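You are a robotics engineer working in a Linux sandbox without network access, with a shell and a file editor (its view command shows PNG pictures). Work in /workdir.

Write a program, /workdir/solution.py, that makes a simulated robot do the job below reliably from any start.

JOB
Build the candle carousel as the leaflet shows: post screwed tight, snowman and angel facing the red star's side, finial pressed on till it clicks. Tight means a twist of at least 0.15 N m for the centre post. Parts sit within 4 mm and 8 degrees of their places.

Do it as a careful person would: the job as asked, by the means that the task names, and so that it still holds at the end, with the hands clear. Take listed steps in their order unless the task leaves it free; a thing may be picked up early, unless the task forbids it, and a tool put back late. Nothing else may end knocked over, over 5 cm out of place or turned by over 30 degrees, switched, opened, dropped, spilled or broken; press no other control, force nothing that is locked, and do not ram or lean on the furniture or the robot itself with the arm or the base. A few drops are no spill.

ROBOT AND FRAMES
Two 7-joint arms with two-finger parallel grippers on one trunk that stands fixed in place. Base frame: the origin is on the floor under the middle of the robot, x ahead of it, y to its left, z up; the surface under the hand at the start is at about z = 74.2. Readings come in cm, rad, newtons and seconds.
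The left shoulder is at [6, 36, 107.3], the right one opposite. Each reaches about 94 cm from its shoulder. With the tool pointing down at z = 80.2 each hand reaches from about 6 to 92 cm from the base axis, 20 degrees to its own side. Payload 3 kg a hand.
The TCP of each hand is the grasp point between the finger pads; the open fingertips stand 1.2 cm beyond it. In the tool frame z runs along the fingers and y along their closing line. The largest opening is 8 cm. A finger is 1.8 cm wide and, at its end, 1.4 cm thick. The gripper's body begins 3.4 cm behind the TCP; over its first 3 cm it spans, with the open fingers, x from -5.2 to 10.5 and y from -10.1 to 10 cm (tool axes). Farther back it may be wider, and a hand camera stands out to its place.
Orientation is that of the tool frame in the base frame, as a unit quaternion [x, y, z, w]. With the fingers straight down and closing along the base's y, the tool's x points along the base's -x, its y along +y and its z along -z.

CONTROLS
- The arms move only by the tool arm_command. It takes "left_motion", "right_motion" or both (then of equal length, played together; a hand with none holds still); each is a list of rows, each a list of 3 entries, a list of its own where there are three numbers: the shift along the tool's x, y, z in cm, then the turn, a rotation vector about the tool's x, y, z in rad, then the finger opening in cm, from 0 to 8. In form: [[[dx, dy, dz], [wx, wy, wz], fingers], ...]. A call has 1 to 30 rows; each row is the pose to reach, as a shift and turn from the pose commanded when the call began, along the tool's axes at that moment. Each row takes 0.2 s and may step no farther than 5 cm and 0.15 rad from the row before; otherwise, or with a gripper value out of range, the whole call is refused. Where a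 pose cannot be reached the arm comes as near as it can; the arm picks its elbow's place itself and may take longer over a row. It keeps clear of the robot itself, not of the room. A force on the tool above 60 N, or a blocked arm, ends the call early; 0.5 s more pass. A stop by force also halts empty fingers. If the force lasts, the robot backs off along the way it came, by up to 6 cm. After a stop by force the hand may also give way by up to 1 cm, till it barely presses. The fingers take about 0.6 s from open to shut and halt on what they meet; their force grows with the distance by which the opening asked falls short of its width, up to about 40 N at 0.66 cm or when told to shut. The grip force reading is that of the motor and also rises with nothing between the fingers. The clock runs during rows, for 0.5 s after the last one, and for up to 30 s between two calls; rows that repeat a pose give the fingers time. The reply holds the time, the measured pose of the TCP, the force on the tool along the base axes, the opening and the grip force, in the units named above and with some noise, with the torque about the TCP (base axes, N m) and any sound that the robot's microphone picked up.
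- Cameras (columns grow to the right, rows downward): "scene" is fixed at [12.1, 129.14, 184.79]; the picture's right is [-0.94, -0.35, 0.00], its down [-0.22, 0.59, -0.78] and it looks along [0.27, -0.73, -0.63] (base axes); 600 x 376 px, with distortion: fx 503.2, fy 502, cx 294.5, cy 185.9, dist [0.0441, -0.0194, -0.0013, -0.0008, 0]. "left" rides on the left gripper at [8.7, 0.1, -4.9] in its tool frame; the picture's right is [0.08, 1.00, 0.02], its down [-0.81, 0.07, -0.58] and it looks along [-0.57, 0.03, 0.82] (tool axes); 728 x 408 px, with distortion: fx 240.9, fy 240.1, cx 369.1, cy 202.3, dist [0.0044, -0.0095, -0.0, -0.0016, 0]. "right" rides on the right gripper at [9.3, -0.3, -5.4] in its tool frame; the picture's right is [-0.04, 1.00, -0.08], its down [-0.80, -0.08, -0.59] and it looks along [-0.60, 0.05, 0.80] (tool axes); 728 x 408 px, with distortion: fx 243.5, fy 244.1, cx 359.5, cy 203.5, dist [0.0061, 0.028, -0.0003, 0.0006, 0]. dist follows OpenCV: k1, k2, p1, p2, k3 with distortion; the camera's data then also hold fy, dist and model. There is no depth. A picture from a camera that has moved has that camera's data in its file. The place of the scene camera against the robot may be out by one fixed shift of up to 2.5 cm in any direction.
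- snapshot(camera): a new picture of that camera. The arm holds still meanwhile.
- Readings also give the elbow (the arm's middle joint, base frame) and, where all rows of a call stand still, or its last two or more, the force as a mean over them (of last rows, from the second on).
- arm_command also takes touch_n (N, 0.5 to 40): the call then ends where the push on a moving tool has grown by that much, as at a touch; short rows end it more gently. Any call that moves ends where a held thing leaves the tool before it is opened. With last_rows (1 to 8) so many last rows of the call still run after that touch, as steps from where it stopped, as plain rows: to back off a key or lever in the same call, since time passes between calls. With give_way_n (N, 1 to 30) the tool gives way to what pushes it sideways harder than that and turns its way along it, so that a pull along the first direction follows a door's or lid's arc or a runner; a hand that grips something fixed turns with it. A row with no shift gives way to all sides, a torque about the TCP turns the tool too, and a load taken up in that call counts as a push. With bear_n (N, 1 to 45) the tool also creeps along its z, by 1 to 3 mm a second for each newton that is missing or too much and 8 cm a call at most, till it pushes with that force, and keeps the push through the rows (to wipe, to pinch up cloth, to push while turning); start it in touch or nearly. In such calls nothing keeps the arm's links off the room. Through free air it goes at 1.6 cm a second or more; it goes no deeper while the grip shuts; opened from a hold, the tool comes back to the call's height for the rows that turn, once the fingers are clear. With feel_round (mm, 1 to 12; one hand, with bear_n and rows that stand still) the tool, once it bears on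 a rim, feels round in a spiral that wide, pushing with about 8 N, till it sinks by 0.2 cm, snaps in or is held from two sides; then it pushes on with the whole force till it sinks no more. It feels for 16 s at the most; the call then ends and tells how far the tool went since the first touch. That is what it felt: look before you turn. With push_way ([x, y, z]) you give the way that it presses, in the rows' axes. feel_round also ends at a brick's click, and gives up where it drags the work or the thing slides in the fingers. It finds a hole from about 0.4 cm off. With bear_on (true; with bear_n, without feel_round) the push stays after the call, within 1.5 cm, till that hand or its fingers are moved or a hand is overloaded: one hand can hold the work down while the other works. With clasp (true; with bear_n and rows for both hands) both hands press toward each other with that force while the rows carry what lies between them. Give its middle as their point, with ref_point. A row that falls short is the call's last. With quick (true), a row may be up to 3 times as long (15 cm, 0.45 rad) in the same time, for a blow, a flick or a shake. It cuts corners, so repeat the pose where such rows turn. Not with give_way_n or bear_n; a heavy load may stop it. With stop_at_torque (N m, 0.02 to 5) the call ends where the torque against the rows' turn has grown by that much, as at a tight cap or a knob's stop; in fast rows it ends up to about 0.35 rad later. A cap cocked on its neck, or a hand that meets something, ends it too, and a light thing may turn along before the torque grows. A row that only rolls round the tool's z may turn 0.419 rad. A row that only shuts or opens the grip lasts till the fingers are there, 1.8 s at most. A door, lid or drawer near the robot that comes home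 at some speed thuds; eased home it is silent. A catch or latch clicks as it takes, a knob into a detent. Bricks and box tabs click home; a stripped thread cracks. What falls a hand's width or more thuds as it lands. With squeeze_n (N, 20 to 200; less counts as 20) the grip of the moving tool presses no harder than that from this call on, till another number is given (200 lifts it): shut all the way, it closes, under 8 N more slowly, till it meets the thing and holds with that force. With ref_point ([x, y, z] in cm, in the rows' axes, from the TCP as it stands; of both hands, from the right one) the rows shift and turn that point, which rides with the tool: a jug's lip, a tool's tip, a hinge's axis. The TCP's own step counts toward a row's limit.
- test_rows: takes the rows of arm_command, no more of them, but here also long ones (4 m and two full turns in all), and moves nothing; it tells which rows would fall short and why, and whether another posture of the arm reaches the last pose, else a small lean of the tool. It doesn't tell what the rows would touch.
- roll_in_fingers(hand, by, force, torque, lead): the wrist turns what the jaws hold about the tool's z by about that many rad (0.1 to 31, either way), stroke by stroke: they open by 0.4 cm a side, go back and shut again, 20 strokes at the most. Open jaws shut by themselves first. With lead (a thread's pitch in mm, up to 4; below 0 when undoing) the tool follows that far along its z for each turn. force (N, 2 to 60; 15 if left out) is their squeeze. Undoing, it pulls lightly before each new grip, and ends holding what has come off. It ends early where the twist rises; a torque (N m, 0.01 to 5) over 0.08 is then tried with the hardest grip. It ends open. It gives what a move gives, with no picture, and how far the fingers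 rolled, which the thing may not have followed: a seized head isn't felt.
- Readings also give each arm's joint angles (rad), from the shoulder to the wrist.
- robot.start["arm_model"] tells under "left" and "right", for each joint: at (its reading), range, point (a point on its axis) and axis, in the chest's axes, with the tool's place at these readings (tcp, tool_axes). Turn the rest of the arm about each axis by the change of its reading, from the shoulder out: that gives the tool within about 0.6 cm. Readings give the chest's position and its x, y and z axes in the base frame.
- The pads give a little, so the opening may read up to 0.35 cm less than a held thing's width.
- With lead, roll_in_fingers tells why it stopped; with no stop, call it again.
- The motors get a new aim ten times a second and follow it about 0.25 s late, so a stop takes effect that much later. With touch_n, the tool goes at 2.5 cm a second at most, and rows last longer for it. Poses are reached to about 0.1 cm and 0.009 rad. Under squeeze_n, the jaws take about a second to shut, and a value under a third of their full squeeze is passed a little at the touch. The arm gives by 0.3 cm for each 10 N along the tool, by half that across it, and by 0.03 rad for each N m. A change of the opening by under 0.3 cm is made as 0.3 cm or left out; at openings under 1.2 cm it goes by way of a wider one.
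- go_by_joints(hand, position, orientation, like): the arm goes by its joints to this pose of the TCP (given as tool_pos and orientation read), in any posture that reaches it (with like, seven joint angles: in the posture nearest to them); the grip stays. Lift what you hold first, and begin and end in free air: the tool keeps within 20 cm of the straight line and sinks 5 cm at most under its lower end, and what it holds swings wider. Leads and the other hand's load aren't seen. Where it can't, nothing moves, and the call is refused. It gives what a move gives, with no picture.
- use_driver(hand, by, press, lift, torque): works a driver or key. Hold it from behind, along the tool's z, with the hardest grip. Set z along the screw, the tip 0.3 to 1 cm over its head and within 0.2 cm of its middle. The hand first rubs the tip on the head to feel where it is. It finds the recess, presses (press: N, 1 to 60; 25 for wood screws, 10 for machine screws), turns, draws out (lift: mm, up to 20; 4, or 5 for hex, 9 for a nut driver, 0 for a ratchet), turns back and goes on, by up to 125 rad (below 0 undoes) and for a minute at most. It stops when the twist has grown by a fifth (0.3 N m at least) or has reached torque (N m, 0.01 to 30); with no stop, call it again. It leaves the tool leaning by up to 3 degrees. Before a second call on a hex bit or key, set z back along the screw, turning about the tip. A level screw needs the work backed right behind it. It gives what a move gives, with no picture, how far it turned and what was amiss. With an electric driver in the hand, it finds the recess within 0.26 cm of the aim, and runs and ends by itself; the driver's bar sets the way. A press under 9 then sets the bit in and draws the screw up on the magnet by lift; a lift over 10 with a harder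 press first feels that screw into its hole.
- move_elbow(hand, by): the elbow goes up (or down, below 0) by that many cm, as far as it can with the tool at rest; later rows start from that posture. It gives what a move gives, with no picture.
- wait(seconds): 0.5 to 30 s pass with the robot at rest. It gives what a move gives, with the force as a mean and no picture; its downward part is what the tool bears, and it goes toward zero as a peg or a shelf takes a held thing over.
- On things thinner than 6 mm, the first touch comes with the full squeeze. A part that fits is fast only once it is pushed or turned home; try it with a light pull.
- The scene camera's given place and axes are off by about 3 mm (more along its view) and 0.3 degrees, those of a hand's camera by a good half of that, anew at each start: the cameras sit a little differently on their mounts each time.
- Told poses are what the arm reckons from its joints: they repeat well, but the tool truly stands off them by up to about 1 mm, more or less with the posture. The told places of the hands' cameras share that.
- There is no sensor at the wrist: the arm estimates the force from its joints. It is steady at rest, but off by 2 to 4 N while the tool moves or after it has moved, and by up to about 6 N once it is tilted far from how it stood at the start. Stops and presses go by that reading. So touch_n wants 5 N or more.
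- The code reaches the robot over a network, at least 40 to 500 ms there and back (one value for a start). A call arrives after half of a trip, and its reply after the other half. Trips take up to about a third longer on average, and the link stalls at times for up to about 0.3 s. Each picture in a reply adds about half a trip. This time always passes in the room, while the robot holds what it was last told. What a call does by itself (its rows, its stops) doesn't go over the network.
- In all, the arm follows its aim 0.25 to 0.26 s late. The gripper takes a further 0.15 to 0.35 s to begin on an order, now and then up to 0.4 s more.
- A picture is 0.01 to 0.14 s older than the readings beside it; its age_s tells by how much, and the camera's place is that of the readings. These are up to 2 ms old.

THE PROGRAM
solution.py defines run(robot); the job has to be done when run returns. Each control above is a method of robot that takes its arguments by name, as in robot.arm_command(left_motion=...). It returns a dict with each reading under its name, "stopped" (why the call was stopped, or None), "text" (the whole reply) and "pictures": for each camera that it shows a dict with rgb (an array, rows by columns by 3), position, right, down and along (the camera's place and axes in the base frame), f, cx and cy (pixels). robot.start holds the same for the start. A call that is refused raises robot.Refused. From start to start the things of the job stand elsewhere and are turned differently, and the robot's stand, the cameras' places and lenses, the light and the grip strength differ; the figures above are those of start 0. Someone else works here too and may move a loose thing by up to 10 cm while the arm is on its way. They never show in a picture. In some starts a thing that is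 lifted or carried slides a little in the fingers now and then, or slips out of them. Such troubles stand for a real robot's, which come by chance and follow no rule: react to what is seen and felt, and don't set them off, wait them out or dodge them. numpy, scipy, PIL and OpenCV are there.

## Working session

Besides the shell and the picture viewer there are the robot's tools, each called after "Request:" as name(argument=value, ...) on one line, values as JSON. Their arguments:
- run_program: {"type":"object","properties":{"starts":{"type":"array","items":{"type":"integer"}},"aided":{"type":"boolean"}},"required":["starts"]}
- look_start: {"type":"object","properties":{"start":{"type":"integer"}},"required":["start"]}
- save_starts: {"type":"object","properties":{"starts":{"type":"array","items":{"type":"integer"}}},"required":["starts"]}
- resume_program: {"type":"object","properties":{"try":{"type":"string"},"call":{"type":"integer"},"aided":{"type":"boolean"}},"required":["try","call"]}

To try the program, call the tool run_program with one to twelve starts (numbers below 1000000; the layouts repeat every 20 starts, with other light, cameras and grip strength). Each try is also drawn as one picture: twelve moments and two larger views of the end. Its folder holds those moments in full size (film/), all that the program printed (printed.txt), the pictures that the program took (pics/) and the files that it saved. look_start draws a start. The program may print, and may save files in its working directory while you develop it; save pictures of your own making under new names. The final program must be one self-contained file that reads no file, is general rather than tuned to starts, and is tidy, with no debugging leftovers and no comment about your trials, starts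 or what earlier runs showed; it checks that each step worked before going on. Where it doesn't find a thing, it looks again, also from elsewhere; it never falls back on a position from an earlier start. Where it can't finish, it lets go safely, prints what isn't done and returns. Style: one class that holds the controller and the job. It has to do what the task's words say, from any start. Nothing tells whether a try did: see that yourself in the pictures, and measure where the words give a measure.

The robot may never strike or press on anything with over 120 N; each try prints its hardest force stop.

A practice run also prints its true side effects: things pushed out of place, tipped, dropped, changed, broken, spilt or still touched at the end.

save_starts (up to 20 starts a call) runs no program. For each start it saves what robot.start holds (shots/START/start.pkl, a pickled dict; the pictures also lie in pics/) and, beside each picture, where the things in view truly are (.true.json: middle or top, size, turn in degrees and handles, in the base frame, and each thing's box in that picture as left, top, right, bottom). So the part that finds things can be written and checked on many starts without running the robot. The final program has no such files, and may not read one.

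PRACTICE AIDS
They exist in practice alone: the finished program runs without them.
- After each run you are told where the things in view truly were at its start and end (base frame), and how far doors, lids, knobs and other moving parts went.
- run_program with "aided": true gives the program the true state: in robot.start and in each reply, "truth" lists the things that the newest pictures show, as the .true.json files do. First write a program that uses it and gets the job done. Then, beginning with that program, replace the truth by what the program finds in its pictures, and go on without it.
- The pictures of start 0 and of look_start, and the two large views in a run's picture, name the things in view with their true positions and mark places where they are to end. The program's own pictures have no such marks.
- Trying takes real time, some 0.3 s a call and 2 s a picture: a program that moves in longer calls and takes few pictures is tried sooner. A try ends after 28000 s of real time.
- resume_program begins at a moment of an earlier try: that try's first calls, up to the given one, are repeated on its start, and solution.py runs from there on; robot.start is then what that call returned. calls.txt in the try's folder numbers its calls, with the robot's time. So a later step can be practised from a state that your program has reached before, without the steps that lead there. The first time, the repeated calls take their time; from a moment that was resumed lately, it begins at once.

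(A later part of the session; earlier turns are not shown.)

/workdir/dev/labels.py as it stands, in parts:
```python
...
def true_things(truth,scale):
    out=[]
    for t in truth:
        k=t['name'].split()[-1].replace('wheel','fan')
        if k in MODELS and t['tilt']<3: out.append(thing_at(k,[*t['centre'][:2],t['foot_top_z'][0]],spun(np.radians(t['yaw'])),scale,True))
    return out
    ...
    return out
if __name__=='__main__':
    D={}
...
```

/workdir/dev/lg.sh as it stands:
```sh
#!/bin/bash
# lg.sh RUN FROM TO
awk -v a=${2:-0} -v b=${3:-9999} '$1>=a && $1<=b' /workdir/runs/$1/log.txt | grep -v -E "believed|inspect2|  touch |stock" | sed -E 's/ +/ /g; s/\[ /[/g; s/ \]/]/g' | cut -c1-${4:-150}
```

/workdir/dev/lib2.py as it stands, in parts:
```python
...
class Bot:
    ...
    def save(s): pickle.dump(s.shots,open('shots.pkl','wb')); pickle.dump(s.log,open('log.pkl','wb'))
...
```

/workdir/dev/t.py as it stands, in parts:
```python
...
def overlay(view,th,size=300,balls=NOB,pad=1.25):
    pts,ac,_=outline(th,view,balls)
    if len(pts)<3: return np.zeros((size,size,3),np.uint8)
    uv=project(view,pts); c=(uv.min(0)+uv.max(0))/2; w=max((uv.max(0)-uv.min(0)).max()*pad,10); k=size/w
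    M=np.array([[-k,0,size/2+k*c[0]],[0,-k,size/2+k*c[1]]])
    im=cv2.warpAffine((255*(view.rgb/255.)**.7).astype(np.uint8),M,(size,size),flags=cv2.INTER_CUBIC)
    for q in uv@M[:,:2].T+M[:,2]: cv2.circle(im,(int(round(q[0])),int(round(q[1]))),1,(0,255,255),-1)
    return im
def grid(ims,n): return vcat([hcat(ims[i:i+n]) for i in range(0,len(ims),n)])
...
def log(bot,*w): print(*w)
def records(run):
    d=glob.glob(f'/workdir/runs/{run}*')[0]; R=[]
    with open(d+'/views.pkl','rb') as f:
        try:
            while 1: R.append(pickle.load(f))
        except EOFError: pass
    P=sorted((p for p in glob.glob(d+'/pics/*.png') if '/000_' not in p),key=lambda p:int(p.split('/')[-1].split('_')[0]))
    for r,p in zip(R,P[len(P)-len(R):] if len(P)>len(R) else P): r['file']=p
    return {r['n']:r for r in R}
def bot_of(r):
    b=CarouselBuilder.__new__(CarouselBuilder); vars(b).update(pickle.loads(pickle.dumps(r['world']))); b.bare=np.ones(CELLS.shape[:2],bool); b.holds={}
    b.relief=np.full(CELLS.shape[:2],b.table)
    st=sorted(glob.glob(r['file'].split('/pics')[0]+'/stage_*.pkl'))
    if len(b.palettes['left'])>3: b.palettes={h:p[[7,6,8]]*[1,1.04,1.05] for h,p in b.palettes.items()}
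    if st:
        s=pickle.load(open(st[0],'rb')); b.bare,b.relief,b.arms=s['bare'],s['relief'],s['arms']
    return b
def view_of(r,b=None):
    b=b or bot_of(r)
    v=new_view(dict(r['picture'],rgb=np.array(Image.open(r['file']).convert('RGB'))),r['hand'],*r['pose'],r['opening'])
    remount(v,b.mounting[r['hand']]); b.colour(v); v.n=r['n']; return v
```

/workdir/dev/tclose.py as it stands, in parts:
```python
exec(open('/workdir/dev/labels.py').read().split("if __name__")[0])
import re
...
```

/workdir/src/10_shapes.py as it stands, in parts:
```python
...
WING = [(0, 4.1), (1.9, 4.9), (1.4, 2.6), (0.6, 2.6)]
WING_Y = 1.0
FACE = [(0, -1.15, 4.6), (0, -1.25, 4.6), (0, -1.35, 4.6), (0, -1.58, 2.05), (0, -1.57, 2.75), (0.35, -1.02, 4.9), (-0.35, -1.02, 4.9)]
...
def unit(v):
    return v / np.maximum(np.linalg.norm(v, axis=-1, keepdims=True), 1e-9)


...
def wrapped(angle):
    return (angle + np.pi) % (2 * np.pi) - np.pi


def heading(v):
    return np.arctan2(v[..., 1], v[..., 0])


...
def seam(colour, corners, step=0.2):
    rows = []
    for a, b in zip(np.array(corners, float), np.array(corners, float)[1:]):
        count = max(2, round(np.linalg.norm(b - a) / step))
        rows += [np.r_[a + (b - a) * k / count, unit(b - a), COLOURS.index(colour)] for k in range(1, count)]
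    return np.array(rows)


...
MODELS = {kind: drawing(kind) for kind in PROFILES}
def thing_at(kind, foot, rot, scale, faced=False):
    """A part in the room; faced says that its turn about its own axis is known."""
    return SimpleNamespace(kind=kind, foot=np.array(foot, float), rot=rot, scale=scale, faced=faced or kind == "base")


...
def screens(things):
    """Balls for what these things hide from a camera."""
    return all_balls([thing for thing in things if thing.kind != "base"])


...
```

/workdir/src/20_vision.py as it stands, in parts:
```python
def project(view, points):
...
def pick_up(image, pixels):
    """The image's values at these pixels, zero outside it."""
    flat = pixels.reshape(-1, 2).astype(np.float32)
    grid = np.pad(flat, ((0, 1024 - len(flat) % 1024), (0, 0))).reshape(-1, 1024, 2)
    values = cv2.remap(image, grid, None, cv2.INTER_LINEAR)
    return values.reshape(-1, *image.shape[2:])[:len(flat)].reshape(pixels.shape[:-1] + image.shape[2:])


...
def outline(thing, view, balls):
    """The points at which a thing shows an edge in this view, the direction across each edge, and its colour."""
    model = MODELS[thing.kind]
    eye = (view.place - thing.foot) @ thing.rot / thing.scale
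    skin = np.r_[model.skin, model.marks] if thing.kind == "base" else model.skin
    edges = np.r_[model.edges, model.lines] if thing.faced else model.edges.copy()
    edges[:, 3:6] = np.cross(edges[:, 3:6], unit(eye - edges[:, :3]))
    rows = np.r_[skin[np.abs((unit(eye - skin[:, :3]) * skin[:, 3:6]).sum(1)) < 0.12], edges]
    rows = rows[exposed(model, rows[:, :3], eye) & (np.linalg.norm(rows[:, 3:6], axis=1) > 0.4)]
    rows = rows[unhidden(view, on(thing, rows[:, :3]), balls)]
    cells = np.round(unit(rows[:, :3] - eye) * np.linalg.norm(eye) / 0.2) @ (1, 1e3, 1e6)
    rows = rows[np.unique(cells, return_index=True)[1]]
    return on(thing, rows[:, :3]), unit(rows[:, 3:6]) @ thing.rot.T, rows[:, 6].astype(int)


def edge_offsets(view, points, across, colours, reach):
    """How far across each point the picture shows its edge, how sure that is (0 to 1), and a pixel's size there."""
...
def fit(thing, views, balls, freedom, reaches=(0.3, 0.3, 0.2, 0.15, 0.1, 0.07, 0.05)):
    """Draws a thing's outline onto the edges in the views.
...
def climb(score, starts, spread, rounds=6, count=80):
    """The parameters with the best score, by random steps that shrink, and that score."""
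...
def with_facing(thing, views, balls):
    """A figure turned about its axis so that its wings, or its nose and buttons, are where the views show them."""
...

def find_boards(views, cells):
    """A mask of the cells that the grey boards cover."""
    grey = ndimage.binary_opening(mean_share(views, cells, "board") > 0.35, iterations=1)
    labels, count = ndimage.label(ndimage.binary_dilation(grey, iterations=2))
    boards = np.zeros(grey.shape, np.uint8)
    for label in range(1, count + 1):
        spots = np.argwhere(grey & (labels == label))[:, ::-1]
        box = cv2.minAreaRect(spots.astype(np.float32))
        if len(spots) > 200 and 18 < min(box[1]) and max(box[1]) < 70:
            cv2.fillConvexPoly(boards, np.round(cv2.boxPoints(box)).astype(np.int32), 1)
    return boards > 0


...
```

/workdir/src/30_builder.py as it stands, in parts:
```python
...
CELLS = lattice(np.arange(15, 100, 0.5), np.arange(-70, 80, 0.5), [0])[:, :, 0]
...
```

View /workdir/runs/018_start28/film.png

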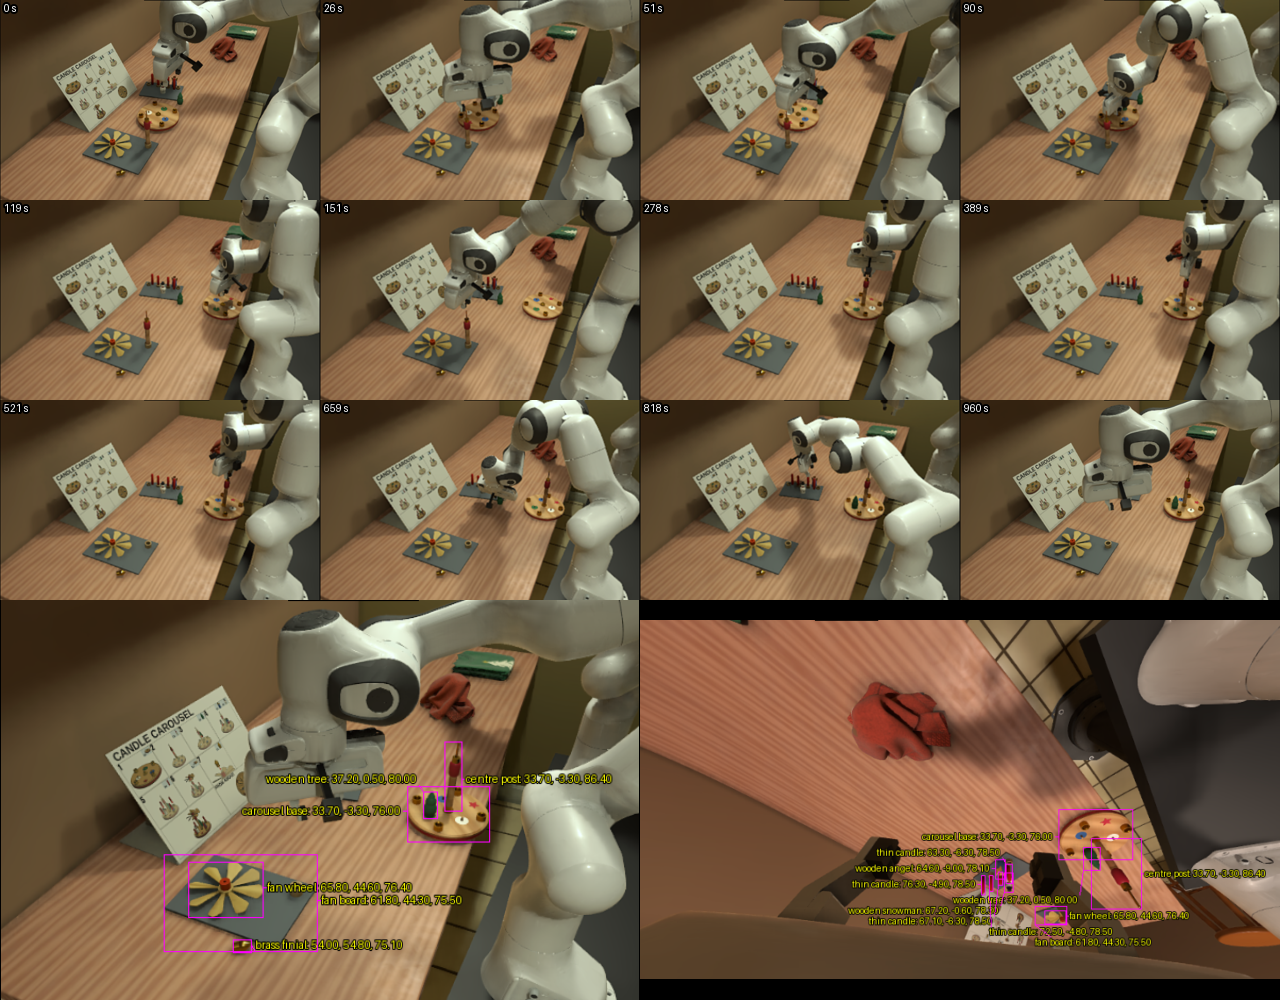

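```bash
cd /workdir && dev/lg.sh 018_start25 120 999 140 | grep -v -E "track base|roll_in"
```

```text
 128 572 inspect3 post [46.71 5.19 85.99] t0 m0.66 p0.67 | err [0.01 -0.01 0.09] t0
 128 572 grasp post left way 6 lean 60 score 3.79
 133 590 pregrasp d0.04 post [46.67 5.16 85.99] t0 m0.57 p0.57 | err [-0.03 -0.04 0.09] t0
 136 597 width 2.59 2.64 off [-0.03 0. 0.01]
 138 601 turned [-0.7, 0.0, 10.4] [0.06, -0.48, 0.26] [-32.0, -55.0]
 139 603 turned [-0.7, -0.7, 8.9] [0.16, -0.3, -0.06] [-41.0, -64.0]
 140 606 turned [-0.8, -2.2, 10.1] [-0.12, -0.33, 0.05] [-50.0, -72.0]
 141 607 twist 0.43 [-0.6, -1.2, 2.2] [0.03, -0.31, -0.38]
 149 625 inspect3 post [46.81 5.05 85.98] t0 m0.62 p0.65 | err [0.01 0.05 0.08] t0
 149 625 mount post [0.03 0.03 0.24] True 0.0
 149 625 STAGE 1 real 476 cpu 31
 158 646 inspect3 tree [53.11 -14.98 77.78] t0 m0.58 p0.63 | err [0.01 0.02 -0.02] t0
 158 646 mount tree [1.32 -21.62 -1.41] False 0.0
 158 646 grasp tree right way 1 lean 35 score 4.05
 163 661 pregrasp d0.06 tree [53.09 -15.03 77.78] t0 m0.65 p0.80 | err [-0.01 -0.03 -0.02] t0
 166 668 width 2.5 2.58 off [0.01 0.04 0.01]
 171 683 inhand here m0.52 tree [51.76 6.67 82.67] t0 m0.54 p0.84 | err [0.06 -0.03 0.07] t0
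 174 689 lowered [-0.02 -0.01 1.25] [2.4, 2.1, -0.2] True
 175 707 . arm_command the right tool went since the first touch: [0.06, 0.02, -0.04]
 175 707 felt [0.12 -0.03 0.11] None
 175 707 felt tree [51.86 6.65 79.29] t0 | err [0.06 -0.05 -0.11] t0
 186 729 inspect3 tree [51.86 6.57 79.32] t0 m0.62 p0.67 | err [0.06 -0.13 -0.08] t0
 186 729 mount tree [0.18 -0.06 0.13] True 0.0
 186 729 STAGE 2 real 562 cpu 37
 194 745 inspect3 angel [65.67 -17.05 77.31] t0 y-8.1 m0.60 p0.70 c1.20 | err [0.07 -0.05 -0.09] t0 dy-1.1
 194 745 mount angel [18.57 -17.09 -1.47] False 64.5
 194 745 grasp angel right way 14 lean 35 score 3.44
 199 761 pregrasp d0.09 angel [65.58 -17.07 77.31] t0 y-8.1 m0.58 p0.66 c1.20 | err [-0.02 -0.07 -0.09] t0 dy-1.1
 202 768 width 1.68 1.83 off [-0. 0.01 0.01]
 208 778 inhand here m0.61 angel [47.11 -0.02 82.15] t0 y-72.8 m0.62 p0.67 | err [0.01 -0.12 -0.15] t1 dy-0.8
 211 785 lowered [-0.03 -0.06 0.05] [3.7, 1.6, 0.4] True
 224 823 inspect3 angel [46.86 0.05 78.84] t0 y-70.8 m0.57 p0.64 c0.83 | err [-0.04 -0.05 -0.16] t0 dy1.2
 224 823 mount angel [-0.24 0.01 0.06] True 1.8
 224 823 STAGE 3 real 623 cpu 44
 236 852 inspect3 snowman [80.31 -15.66 75.83] t67 y-2.5 m0.59 p0.53 c0.05 | err [0.01 -0.06 -0.07] t67
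 238 855 inspect4 snowman [80.29 -15.72 75.86] t68 y-5.1 m0.61 p0.48 c0.10 | err [-0.01 -0.12 -0.04] t67
 240 858 inspect5 snowman [80.28 -15.63 75.82] t68 y5.6 m0.61 p0.45 c0.04 | err [-0.02 -0.03 -0.08] t67
 242 862 inspect6 snowman [80.35 -15.59 75.79] t68 y8.1 m0.62 p0.48 c0.06 | err [0.05 0.01 -0.11] t67
 242 862 mount snowman [33.1 -24.86 -1.12] False 80.8
 242 862 grasp snowman right way 5 lean 70 score 3.37
 245 876 pregrasp d0.03 snowman [80.33 -15.56 75.79] t68 y8.1 m0.60 p0.52 c0.06 | err [0.03 0.04 -0.11] t67
 248 883 width 3.01 3.15 off [-0.01 -0.01 -0.02]
 256 907 lowered [-0. -0.01 -0.06] [1.6, 2.2, -0.1] True
 269 935 inspect3 snowman [48.2 -34.19 74.67] t95 y177.1 m0.54 p0.38 c0.17 | err [0. -0.09 -0.13] t98
 273 941 inspect4 snowman [48.16 -34.29 74.68] t95 y171.1 m0.55 p0.43 c0.12 | err [-0.04 -0.19 -0.12] t98
 275 945 inspect5 snowman [48.13 -34.23 74.66] t95 y171.4 m0.54 p0.47 c0.04 | err [-0.07 -0.13 -0.14] t98
 277 950 inspect6 snowman [48.15 -34.14 74.65] t95 y-169.2 m0.56 p0.44 c0.02 | err [-0.05 -0.04 -0.15] t98
 277 950 mount snowman [3.95 -40.24 -0.72] False 96.6
 277 950 grasp snowman right way 5 lean 80 score 3.63
 282 968 pregrasp d0.08 snowman [48.23 -34.12 74.65] t95 y-169.2 m0.55 p0.34 c0.02 | err [0.03 -0.02 -0.15] t98
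 285 975 width 3.01 3.15 off [-0.01 0. -0.05]
 290 984 lowered [0.02 0.03 -0.13] [0.9, 2.3, -1.2] True
 299 1004 inspect3 snowman [48.3 -34.06 74.67] t95 y-179.6 m0.50 p0.40 c0.02 | err [-0. -0.06 -0.13] t98
 301 1009 inspect4 snowman [48.24 -33.96 74.72] t99 y180.0 m0.57 p0.48 c0.02 | err [-0.06 0.04 -0.08] t98
 303 1013 inspect5 snowman [48.26 -33.96 74.67] t99 y-100.2 m0.58 p0.54 c0.02 | err [-0.04 0.04 -0.13] t98
 305 1018 inspect6 snowman [48.26 -33.99 74.71] t95 y-3.2 m0.53 p0.47 c0.07 | err [-0.04 0.01 -0.09] t98
 305 1018 mount snowman [4.02 -40.09 -0.66] False 69.4
 305 1018 grasp snowman right way 17 lean 42 score 1.45
 310 1036 pregrasp d0.11 snowman [48.36 -33.98 74.71] t95 y-3.2 m0.56 p0.59 c0.07 | err [0.06 0.02 -0.09] t98
 313 1043 width 2.03 2.13 off [0.03 -0.03 -0.]
 315 1048 TROUBLE go_by_joints was refused: it found no way there; nothing moved
 340 1116 inspect3 snowman [42.2 -25.07 74.71] t98 y-15.2 m0.62 p0.46 c0.13 | err [0. -0.07 -0.09] t98
 342 1120 inspect4 snowman [42.2 -25.1 74.66] t95 y-8.2 m0.56 p0.47 c0.37 | err [0. -0.1 -0.14] t98
 342 1120 mount snowman [-2.03 -31.25 -0.71] False 64.5
 342 1120 grasp snowman right way 11 lean -70 score -0.18
 345 1130 pregrasp d0.20 snowman [42.18 -25.31 74.66] t95 y-8.2 m0.47 p0.49 c0.37 | err [-0.02 -0.31 -0.14] t98
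 348 1136 width 1.38 1.48 off [0.05 0.02 0.04]
 350 1143 TROUBLE go_by_joints was refused: it found no way there; nothing moved
 376 1209 inspect3 snowman [41.57 -25.01 74.73] t98 y-7.6 m0.62 p0.49 c0.31 | err [-0.03 -0.11 -0.07] t98
 378 1212 inspect4 snowman [41.56 -24.99 74.73] t98 y-7.6 m0.62 p0.49 c0.36 | err [-0.04 -0.09 -0.07] t98
 378 1212 mount snowman [-2.68 -31.11 -0.45] False 65.2
 378 1212 grasp snowman right way 16 lean -70 score -0.32
 381 1222 pregrasp d0.05 snowman [41.55 -24.94 74.73] t98 y-7.6 m0.58 p0.49 c0.36 | err [-0.05 -0.04 -0.07] t98
 384 1229 width 1.98 2.13 off [0.02 -0.02 0.04]
 386 1236 TROUBLE go_by_joints was refused: it found no way there; nothing moved
 412 1301 inspect3 snowman [41.93 -24.73 74.67] t98 y-9.2 m0.62 p0.51 c0.16 | err [-0.07 -0.13 -0.13] t98
 414 1304 inspect4 snowman [41.94 -24.69 74.67] t98 y-8.0 m0.64 p0.52 c0.30 | err [-0.06 -0.09 -0.13] t98
 414 1304 mount snowman [-2.3 -30.8 -0.5] False 64.9
 414 1304 grasp snowman right way 16 lean -70 score -0.45
 417 1314 pregrasp d0.10 snowman [41.92 -24.59 74.67] t98 y-8.0 m0.58 p0.55 c0.30 | err [-0.08 0.01 -0.13] t98
 420 1321 width 2.0 2.13 off [0.08 -0.02 0.05]
 422 1328 TROUBLE go_by_joints was refused: it found no way there; nothing moved
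 448 1396 inspect3 snowman [41.92 -24.8 74.69] t98 y-9.2 m0.61 p0.47 c0.11 | err [0.02 -0.1 -0.11] t98
 450 1400 inspect4 snowman [41.92 -24.83 74.64] t95 y-4.5 m0.57 p0.48 c0.19 | err [0.02 -0.13 -0.16] t98
 450 1400 mount snowman [-2.33 -30.91 -0.73] False 68.4
 450 1400 grasp snowman right way 16 lean -70 score -0.46
 453 1409 pregrasp d0.14 snowman [41.89 -24.96 74.64] t95 y-4.5 m0.51 p0.52 c0.19 | err [-0.01 -0.26 -0.16] t98
 456 1416 width 1.98 2.13 off [0.08 0.01 -0.04]
 458 1423 TROUBLE go_by_joints was refused: it found no way there; nothing moved
 484 1490 inspect3 snowman [42.03 -24.76 74.71] t98 y-10.0 m0.61 p0.49 c0.30 | err [-0.07 -0.06 -0.09] t98
 486 1494 inspect4 snowman [42.03 -24.81 74.67] t95 y-4.4 m0.56 p0.50 c0.16 | err [-0.07 -0.11 -0.13] t98
 486 1494 mount snowman [-2.2 -30.9 -0.7] False 68.4
 486 1494 grasp snowman right way 17 lean 42 score 1.13
 490 1508 pregrasp d0.23 snowman [42.2 -24.66 74.67] t95 y-4.4 m0.54 p0.59 c0.16 | err [0.1 0.04 -0.13] t98
 493 1514 width 2.06 2.13 off [-0.07 0.04 0.03]
 495 1519 TROUBLE go_by_joints was refused: it found no way there; nothing moved
 501 1534 STAGE 3 real 1110 cpu 129
```

```bash
cd /workdir && dev/lg.sh 018_start22 37 310 140 | grep -v -E "track base|roll_in"
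```

```text
 42 82 inspect3 angel [67.87 -7.23 75.46] t69 y-0.2 m0.63 p0.85 c0.18 | err [0.07 0.07 -0.04] t68
 42 82 grasp angel left way 17 lean 35 score 2.56
 45 91 pregrasp d0.03 angel [67.85 -7.22 75.46] t69 y-0.2 m0.56 p0.87 c0.18 | err [0.05 0.08 -0.04] t68
 48 97 width 1.46 1.69 off [0.01 0.04 0.04]
 56 115 lowered [0.02 -0.01 0.16] [2.2, -1.0, 0.9] True
 64 129 grasp base left way 1 lean 0 score 4.23
 67 136 pregrasp d0.03 base [65.3 3.61 75.1] t0 y-102.8 m0.52 p0.78 | err [-0. 0.11 -0.] t0 dy0.2
 70 142 width 0.66 0.71 off [0. 0.04 -0.01]
 75 151 lowered [-0.02 -0.02 0.03] [1.8, -1.0, -6.1] True
 82 164 STAGE 0 real 136 cpu 24
 89 178 inspect3 post [51.41 23.35 83.23] t0 m0.62 p0.65 | err [0.01 0.05 0.13] t0
 89 178 mount post [5.96 23.42 -1.55] False 0.0
 89 178 grasp post left way 0 lean 0 score 4.4
 92 185 pregrasp d0.07 post [51.48 23.35 83.23] t0 m0.63 p0.69 | err [0.08 0.05 0.13] t0
 95 191 width 0.46 0.47 off [-0.03 0.01 0.03]
 98 195 inhand here m0.61 post [45.53 -0.14 88.02] t0 m0.62 p0.65 | err [0.13 -0.04 0.12] t0
 101 200 lowered [0.08 -0.01 1.28] [1.0, -1.1, -1.0] True
 104 204 lowered [0.04 0.02 1.25] [2.0, -1.6, 0.3] True
 107 210 lowered [0.1 0.06 0.73] [2.8, -0.3, -0.2] True
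 142 491 inspect3 post [44.94 -0.38 85.05] t0 m0.61 p0.68 | err [0.04 0.02 0.15] t0
 142 491 grasp post left way 6 lean 60 score 3.79
 147 508 pregrasp d0.04 post [44.97 -0.4 85.05] t0 m0.59 p0.56 | err [0.07 -0. 0.15] t0
 150 514 width 2.38 2.44 off [-0.01 0.02 0.01]
 152 517 turned [1.0, 5.1, 11.2] [-0.26, 0.02, 0.52] [99.0, -59.0]
 153 520 turned [2.5, 5.6, 10.9] [-0.32, 0.15, 1.14] [92.0, -59.0]
 154 522 turned [6.1, 2.1, 9.1] [-0.43, 0.21, 1.09] [91.0, -59.0]
 155 523 twist 0.8 [3.7, 3.7, 1.5] [-0.46, 0.18, 0.29]
 163 540 inspect3 post [44.91 -0.37 85.09] t0 m0.62 p0.64 | err [0.01 0.03 0.19] t0
 163 540 mount post [0. 0.02 0.31] True 0.0
 163 540 STAGE 1 real 431 cpu 36
 177 565 inspect3 tree [73.59 -15.69 77.51] t0 m0.61 p0.74 | err [-0.01 0.01 0.11] t0
 177 565 mount tree [24.47 -17.77 -1.21] False 0.0
 177 565 grasp tree right way 1 lean 35 score 4.02
 182 574 pregrasp d0.05 tree [73.63 -15.7 77.51] t0 m0.62 p0.87 | err [0.03 -0. 0.11] t0
 185 580 width 2.28 2.39 off [-0.07 -0.01 -0.03]
 191 593 inhand here m0.53 tree [49.12 2.09 82.] t0 m0.53 p0.77 | err [0.02 -0.01 -0.] t0
 194 600 lowered [0.04 0.01 0.21] [0.4, 0.1, -0.3] True
 207 634 inspect3 tree [49.1 1.96 78.87] t0 m0.60 p0.76 | err [-0. -0.04 0.07] t0
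 207 634 mount tree [0.08 -0.04 0.16] True 0.0
 207 634 STAGE 2 real 493 cpu 42
 214 648 inspect3 angel [45.85 -26.07 76.21] t0 y178.0 m0.64 p0.69 c1.48 | err [0.05 0.03 0.01] t0 dy-6.0
 214 648 mount angel [-0.43 -21.16 -2.12] False 122.7
 214 648 grasp angel right way 17 lean 35 score 3.0
 219 658 pregrasp d0.14 angel [45.92 -25.95 76.21] t0 y178.0 m0.51 p0.65 c1.48 | err [0.12 0.15 0.01] t0 dy-6.0
 222 664 width 1.54 1.69 off [-0.02 -0.02 0.01]
 227 679 inhand here m0.37 angel [46.3 -4.92 81.69] t0 y-59.5 m0.38 p0.57 | err [0. 0.08 -0.01] t2 dy-6.5
 230 684 lowered [0.02 0.1 1.08] [2.6, -0.2, -0.8] True
 231 692 . arm_command the right tool went since the first touch: [-0.04, 0.08, 0.0] stopped in row 6 (right hand): it sank and bears again,
 231 692 felt [-0.03 0.09 0.15] stopped in row 6 (right hand): it sank and bears again, or is held from two sides; the commanded pose is now
 231 692 felt angel [46.27 -4.73 78.49] t1 y-60.5 | err [0.07 -0.03 -0.01] t2 dy-7.5
 244 718 inspect3 angel [46.17 -4.84 78.46] t0 y-53.3 m0.61 p0.68 c0.79 | err [0.07 -0.04 -0.04] t0 dy-0.3
 244 718 mount angel [-0.14 0.1 0.12] True 6.1
 244 718 grasp angel right way 2 lean 35 score 4.0
 247 726 pregrasp d0.24 angel [46.21 -5.08 78.46] t0 y-53.3 m0.55 p0.73 c0.79 | err [0.11 -0.28 -0.04] t0 dy-0.3
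 250 732 width 2.35 2.41 off [0.04 0.01 0.01]
 252 735 lowered [-0.02 -0.03 0.12] [2.4, 0.3, 1.1] True
 265 763 inspect3 angel [46.23 -4.88 78.44] t1 y-60.9 m0.59 p0.68 c0.63 | err [0.03 -0.08 -0.06] t0 dy2.1
 265 763 mount angel [-0.12 0.02 0.1] True 1.7
 265 763 STAGE 3 real 589 cpu 54
 265 763 TROUBLE there is no free way for the arm
 282 795 inspect3 snowman [60.44 -17.89 77.31] t0 y51.0 m0.59 p0.43 c1.37 | err [0.04 0.01 0.11] t0 dy0.0
 282 795 mount snowman [18.79 -20.84 -1.22] False 110.3
 282 795 grasp snowman right way 11 lean -25 score 3.31
 287 805 pregrasp d0.04 snowman [60.48 -17.9 77.31] t0 y51.0 m0.00 p-0.01 c1.37 | err [0.08 0. 0.11] t0 dy0.0
 287 805 TROUBLE the snowman has moved
 303 832 inspect3 snowman [60.43 -17.88 77.25] t0 y51.0 m0.59 p0.39 c1.46 | err [0.03 0.02 0.05] t0 dy0.0
 303 832 mount snowman [18.78 -20.84 -1.28] False 110.3
 303 832 grasp snowman right way 11 lean -25 score 3.32
 307 842 pregrasp d0.04 snowman [60.47 -17.9 77.25] t0 y51.0 m0.00 p-0.05 c1.46 | err [0.07 0. 0.05] t0 dy0.0
 307 842 TROUBLE the snowman has moved
```

```bash
cd /workdir && python - <<'E'
p='src/20_vision.py'; s=open(p).read()
s=s.replace('''def find_boards(''','''def find_brink(views, table):
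    """The table's front edge, as its x at y = 0 and its slope; unlike the floor's lines, it lies alike in all views."""
    def score(lines):
        points = np.stack(np.broadcast_arrays(lines[:, :1] + lines[:, 1:] * ys, ys, table), -1)
        total, count = 0, 0.5 * len(ys)
        for view in views:
            inner, outer = (project(view, points + (shift, 0, 0)) for shift in (0.7, -0.7))
            seen = pick_up(view.open, inner) * pick_up(view.open, outer)
            change = np.abs(pick_up(view.shades, inner) - pick_up(view.shades, outer)) @ np.float32([1, 4, 3])
            total, count = total + (seen * change.clip(0, 0.8)).sum(1), count + seen.sum(1)
        return total / count

    ys = np.arange(-45, 56, 2.5)
    return climb(score, list(itertools.product(np.arange(10, 45, 0.5), np.arange(-0.42, 0.42, 0.015))), [0.3, 0.008], 3)[0]


def find_boards(''')
open(p,'w').write(s)
E
cat > /tmp/a.py <<'E'
exec(open('/workdir/dev/t.py').read())
ims=[]
for st in (15,20,22,25,28,37):
    R=records(f'018_start{st}'); ns=[n for n in R if n<=37][-10:]; b=bot_of(R[min(n for n in R if n>37)]); V=[view_of(R[n],b) for n in ns]
    t=time.time(); l=find_brink(V,b.table); print(st,l,np.degrees(np.arctan(l[1])),'home',b.home,'depth',(b.home[0]-l[0]-l[1]*b.home[1])/np.hypot(1,l[1]),time.time()-t)
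    for v in (V[2],V[8]):
        im=(255*(v.rgb/255.)**.7).astype(np.uint8); y=np.arange(-45,56,2.)
        for q in project(v,np.c_[l[0]+l[1]*y,y,0*y+b.table]): cv2.circle(im,(int(q[0]),int(q[1])),3,(0,255,255),-1)
        ims.append(cv2.resize(im[::-1,::-1],(364,204),interpolation=cv2.INTER_AREA))
    m=np.zeros((*b.bare.shape,3),np.uint8); m[b.bare]=(160,120,60); m[b.relief>b.table+.1]=(90,90,90); m[b.relief>b.table+1.5]=255
    m[np.abs(CELLS[...,0]-l[0]-l[1]*CELLS[...,1])<.4]=(0,255,255)
    ims.append(cv2.resize(m[::-1,::-1],(360,204)))
save('/tmp/a.png',grid(ims,3))
E
python /tmp/a.py
```

```text
15 [31.37 -0.08] -4.794262741787543 home [70.31 15.01 74.28] depth 40.0659042018406 0.14466595649719238
20 [24.55  0.09] 4.882430791757583 home [65.78  4.6  74.45] depth 40.68178056823061 0.13651800155639648
22 [22.41  0.01] 0.2912713482188259 home [65.17  3.47 73.31] depth 42.74275267003872 0.1532425880432129
25 [27.4   0.11] 6.335648488542811 home [70.75 -2.14 73.28] depth 43.326362574385755 0.1448502540588379
28 [25.45 -0.1 ] -5.622622430281014 home [58.55 18.93 74.25] depth 34.796626619640726 0.14820361137390137
37 [22.22 -0.02] -1.2548810504287635 home [65.65  7.17 74.97] depth 43.58206038049269 0.15335798263549805
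```

View /tmp/a.png

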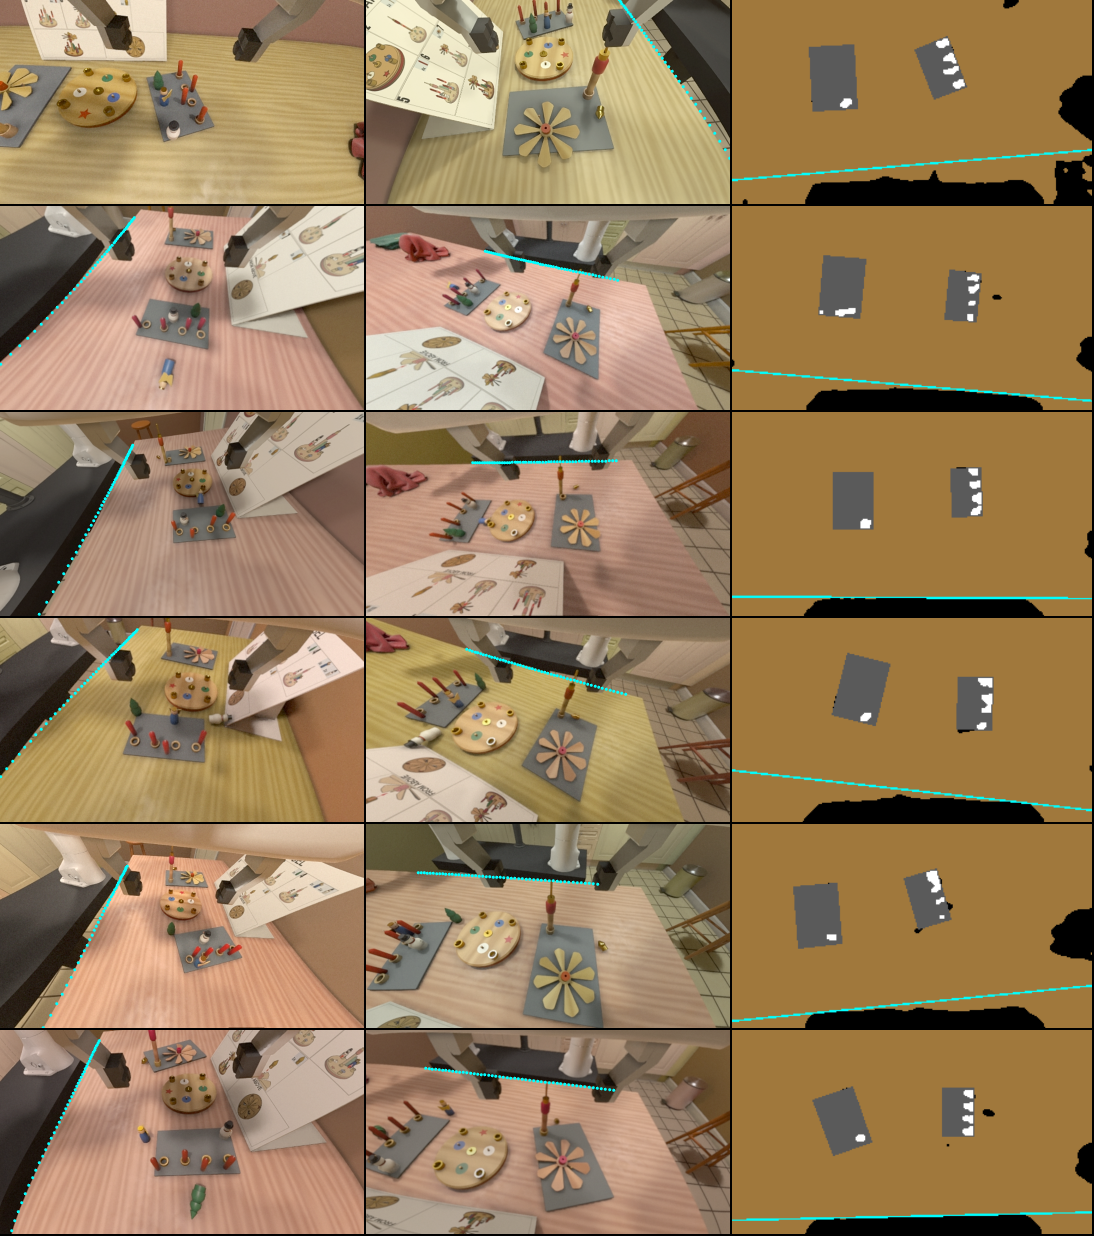

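```bash
cd /workdir && cat > dev/tface.py <<'E'
exec(open('/workdir/dev/labels.py').read().split("if __name__")[0])
import re,os
def cases(kind,runs):
    out=[]
    for d in sorted(sum((glob.glob(f'/workdir/runs/{r}*') for r in runs),[])):
        R=records(d.split('/')[-1]+'/'); ns=sorted(R)
        for l in open(d+'/log.txt'):
            m=re.match(r' *(\d+) +\d+ +inspect3 '+kind,l)
            if not m: continue
            n=int(m[1]); r=R[n]; b=bot_of(r)
            TT=true_things(r['truth'],b.base.scale); t=[t for t in TT if t.kind==kind]
            if t: out.append((d[-11:]+' %d'%n,b,[R[i] for i in ns[ns.index(n)-2:ns.index(n)+1]],t[0],screens([o for o in TT if o is not t[0]])))
    return out
E
cat > /tmp/a.py <<'E'
exec(open('/workdir/dev/tface.py').read())
C=cases('angel',['018']); ims=[]
print([c[0] for c in C])
for name,b,rs,t,balls in [c for c in C if c[0] in('018_start15 195','018_start22 214')] or C[:1]+[c for c in C if '22 214' in c[0]]:
    pass
for name,b,rs,t,balls in C[:1]+[c for c in C if '22 214' in c[0] or '25 194' in c[0]]:
    V=[view_of(r,b) for r in rs]
    p=fit(thing_at('angel',t.foot,t.rot,t.scale),V,balls,np.eye(7)[:3]*.3); p.faced=True
    ims+=[overlay(v,p,400,balls) for v in V]
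save('/tmp/a.png',grid(ims,3))
E
python /tmp/a.py
```

```text
Traceback (most recent call last):
  File "/tmp/a.py", line 2, in <module>
    C=cases('angel',['018']); ims=[]
  File "<string>", line 6, in cases
  File "<string>", line 44, in records
NotADirectoryError: [Errno 20] Not a directory: '/workdir/runs/018_start15/log.txt/views.pkl'
```

View /tmp/a.png

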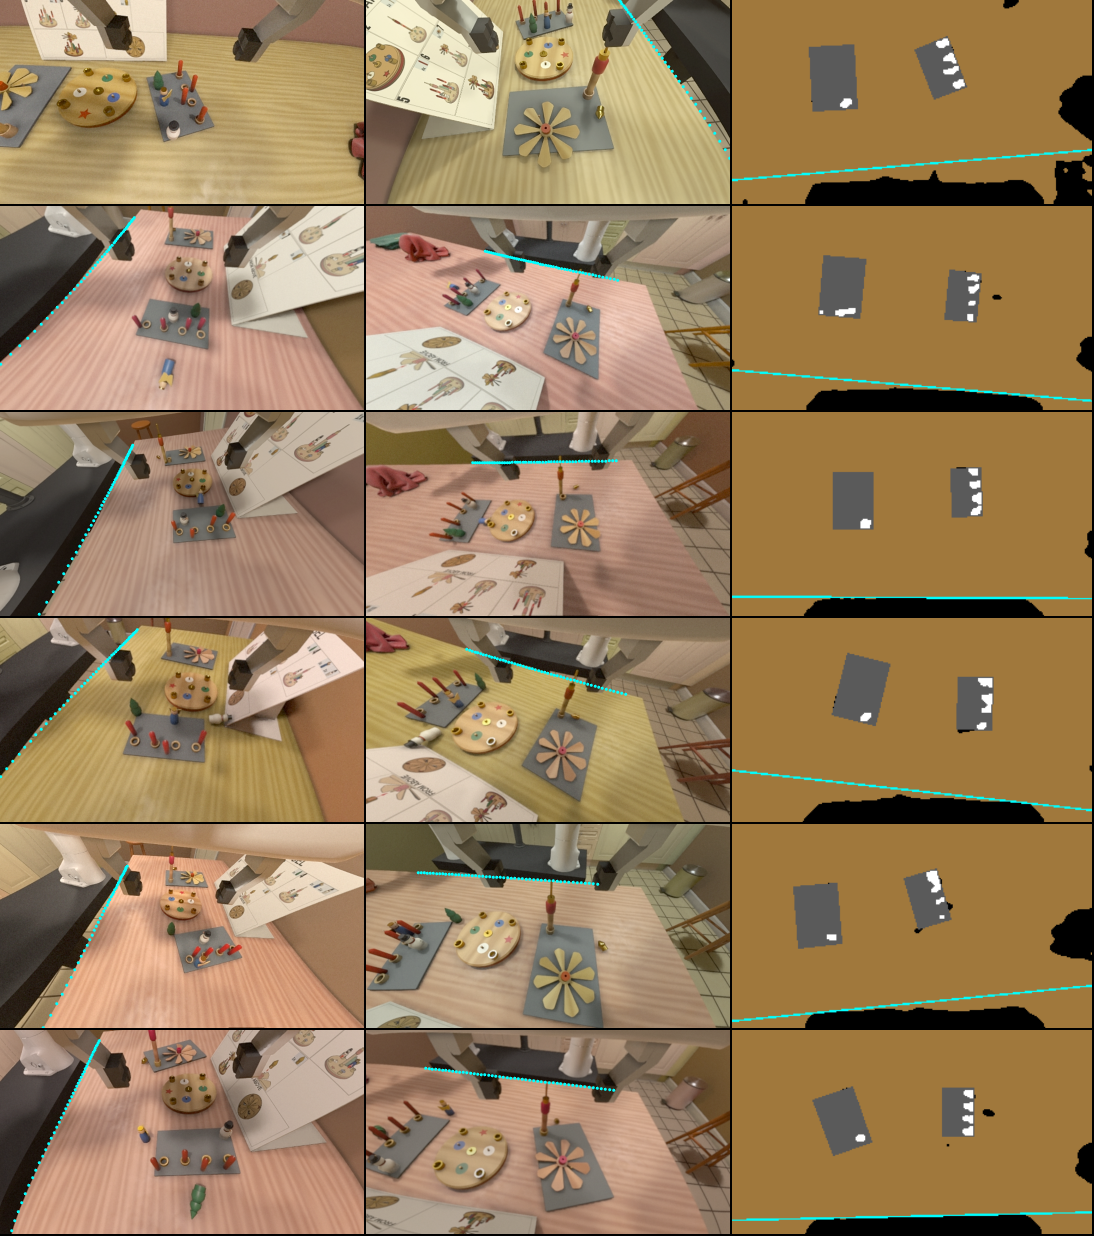

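```bash
cd /workdir && rm /tmp/a.png; sed -i "s|records(d.split('/')\[-1\]+'/')|records(d.split('/')[-1])|" dev/tface.py && sed -i "s|d=glob.glob(f'/workdir/runs/{run}\*')\[0\]|d=sorted(glob.glob(f'/workdir/runs/{run}*'))[0]|" dev/t.py && python /tmp/a.py | cut -c1-300
```

```text
['018_start15 196', '018_start15 223', '018_start15 256', '018_start15 284', '018_start15 317', '018_start15 345', '018_start22 214', '018_start22 244', '018_start22 265', '018_start25 194', '018_start25 224', '018_start28 206', '018_start28 228', '018_start28 248', '018_start28 268', '018_start28 2
```

View /tmp/a.png

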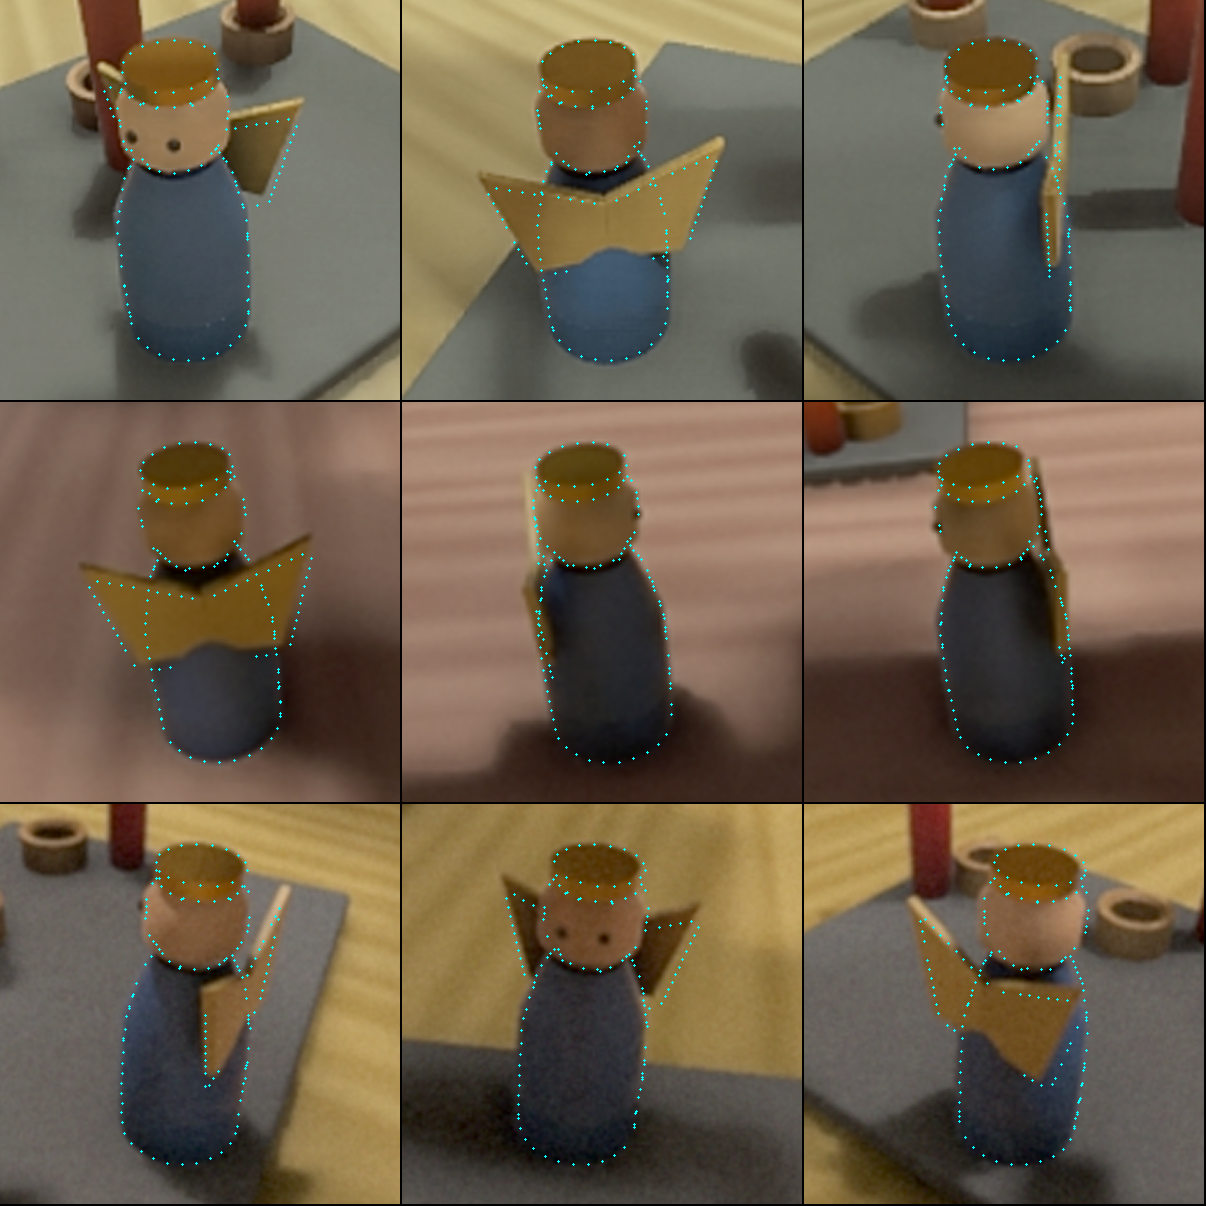

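```bash
cd /workdir && python - <<'E'
p='src/20_vision.py'; s=open(p).read()
s=s.replace('''    edges[:, 3:6] = np.cross(edges[:, 3:6], unit(eye - edges[:, :3]))
''','''    wings = edges[len(model.edges):]
    if thing.kind == "angel":
        outward = np.cross(wings[:, 3:6], (0, 1, 0)) * np.sign(wings[:, :1])
        wings[:, 1] -= WING_HALF * np.sign(((eye - wings[:, :3]) * outward).sum(1) * (eye[1] - WING_Y))
    edges[:, 3:6] = np.cross(edges[:, 3:6], unit(eye - edges[:, :3]))
''')
open(p,'w').write(s)
p='src/10_shapes.py'; s=open(p).read()
s=s.replace("WING_Y = 1.0","WING_Y, WING_HALF = 1.0, 0.1")
open(p,'w').write(s)
E
cat > /tmp/a.py <<'E'
exec(open('/workdir/dev/tface.py').read())
from scipy.optimize import minimize
C=cases('angel',['018']); C=[c for k,c in enumerate(C) if k in(0,2,6,7,8,9,10,11,13) or k>16]
D=[]
for name,b,rs,t,balls in C:
    V=[view_of(r,b) for r in rs]
    p=fit(thing_at('angel',t.foot,t.rot,t.scale),V,balls,np.eye(7)[:3]*.3); p.faced=True
    D.append((name,V,p,balls))
M=MODELS['angel']; edges,skin=M.edges,M.skin
def setup(x):
    global WING_Y,WING_HALF
    W=[(0,x[0]),(x[1],x[2]),(x[3],x[4]),(.6,x[5])]; WING_Y,WING_HALF=x[6:8]
    M.lines=np.vstack([seam("brass", [(sign * a, WING_Y, z) for a, z in W]) for sign in (1, -1)])
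def cost(x):
    setup(x); return -np.mean(np.concatenate([edge_offsets(v,*outline(p,v,balls),.06)[1] for _,V,p,balls in D for v in V]))
M.edges,M.skin=edges[:0],skin[:0]
x=np.array([4.25,1.92,5.15,1.35,2.75,2.7,1.0,.1]); 
for it in range(3):
    for k in range(8):
        d=np.linspace(-.12,.12,7); c=[cost(x+np.eye(8)[k]*e) for e in d]; q=np.polyfit(d,c,2)
        x[k]+=np.clip(-q[1]/2/q[0],-.12,.12) if q[0]>0 else d[np.argmin(c)]
    print(x,cost(x))
M.edges,M.skin=edges,skin
print([round(np.degrees(wrapped(heading(with_facing(thing_at('angel',p.foot,np.eye(3),p.scale),V,balls).rot[:,0])-heading(p.rot[:,0]))),1) for _,V,p,balls in D])
E
time python /tmp/a.py | sed 's/np.float64//g'
```

```text
[4.26 1.83 5.11 1.23 2.82 2.82 1.05 0.11] -0.7023915
[4.29 1.85 5.11 1.24 2.94 2.94 1.06 0.11] -0.72710645
[4.29 1.85 5.11 1.27 2.99 3.02 1.06 0.11] -0.73198634
[(-0.4), (-0.6), (-1.3), (-0.3), (0.3), (1.2), (0.1), (0.2), (-0.1), (-0.9), (-0.3), (-0.4), (-0.6)]
real	0m9.725s
user	0m11.182s
sys	0m0.376s
```

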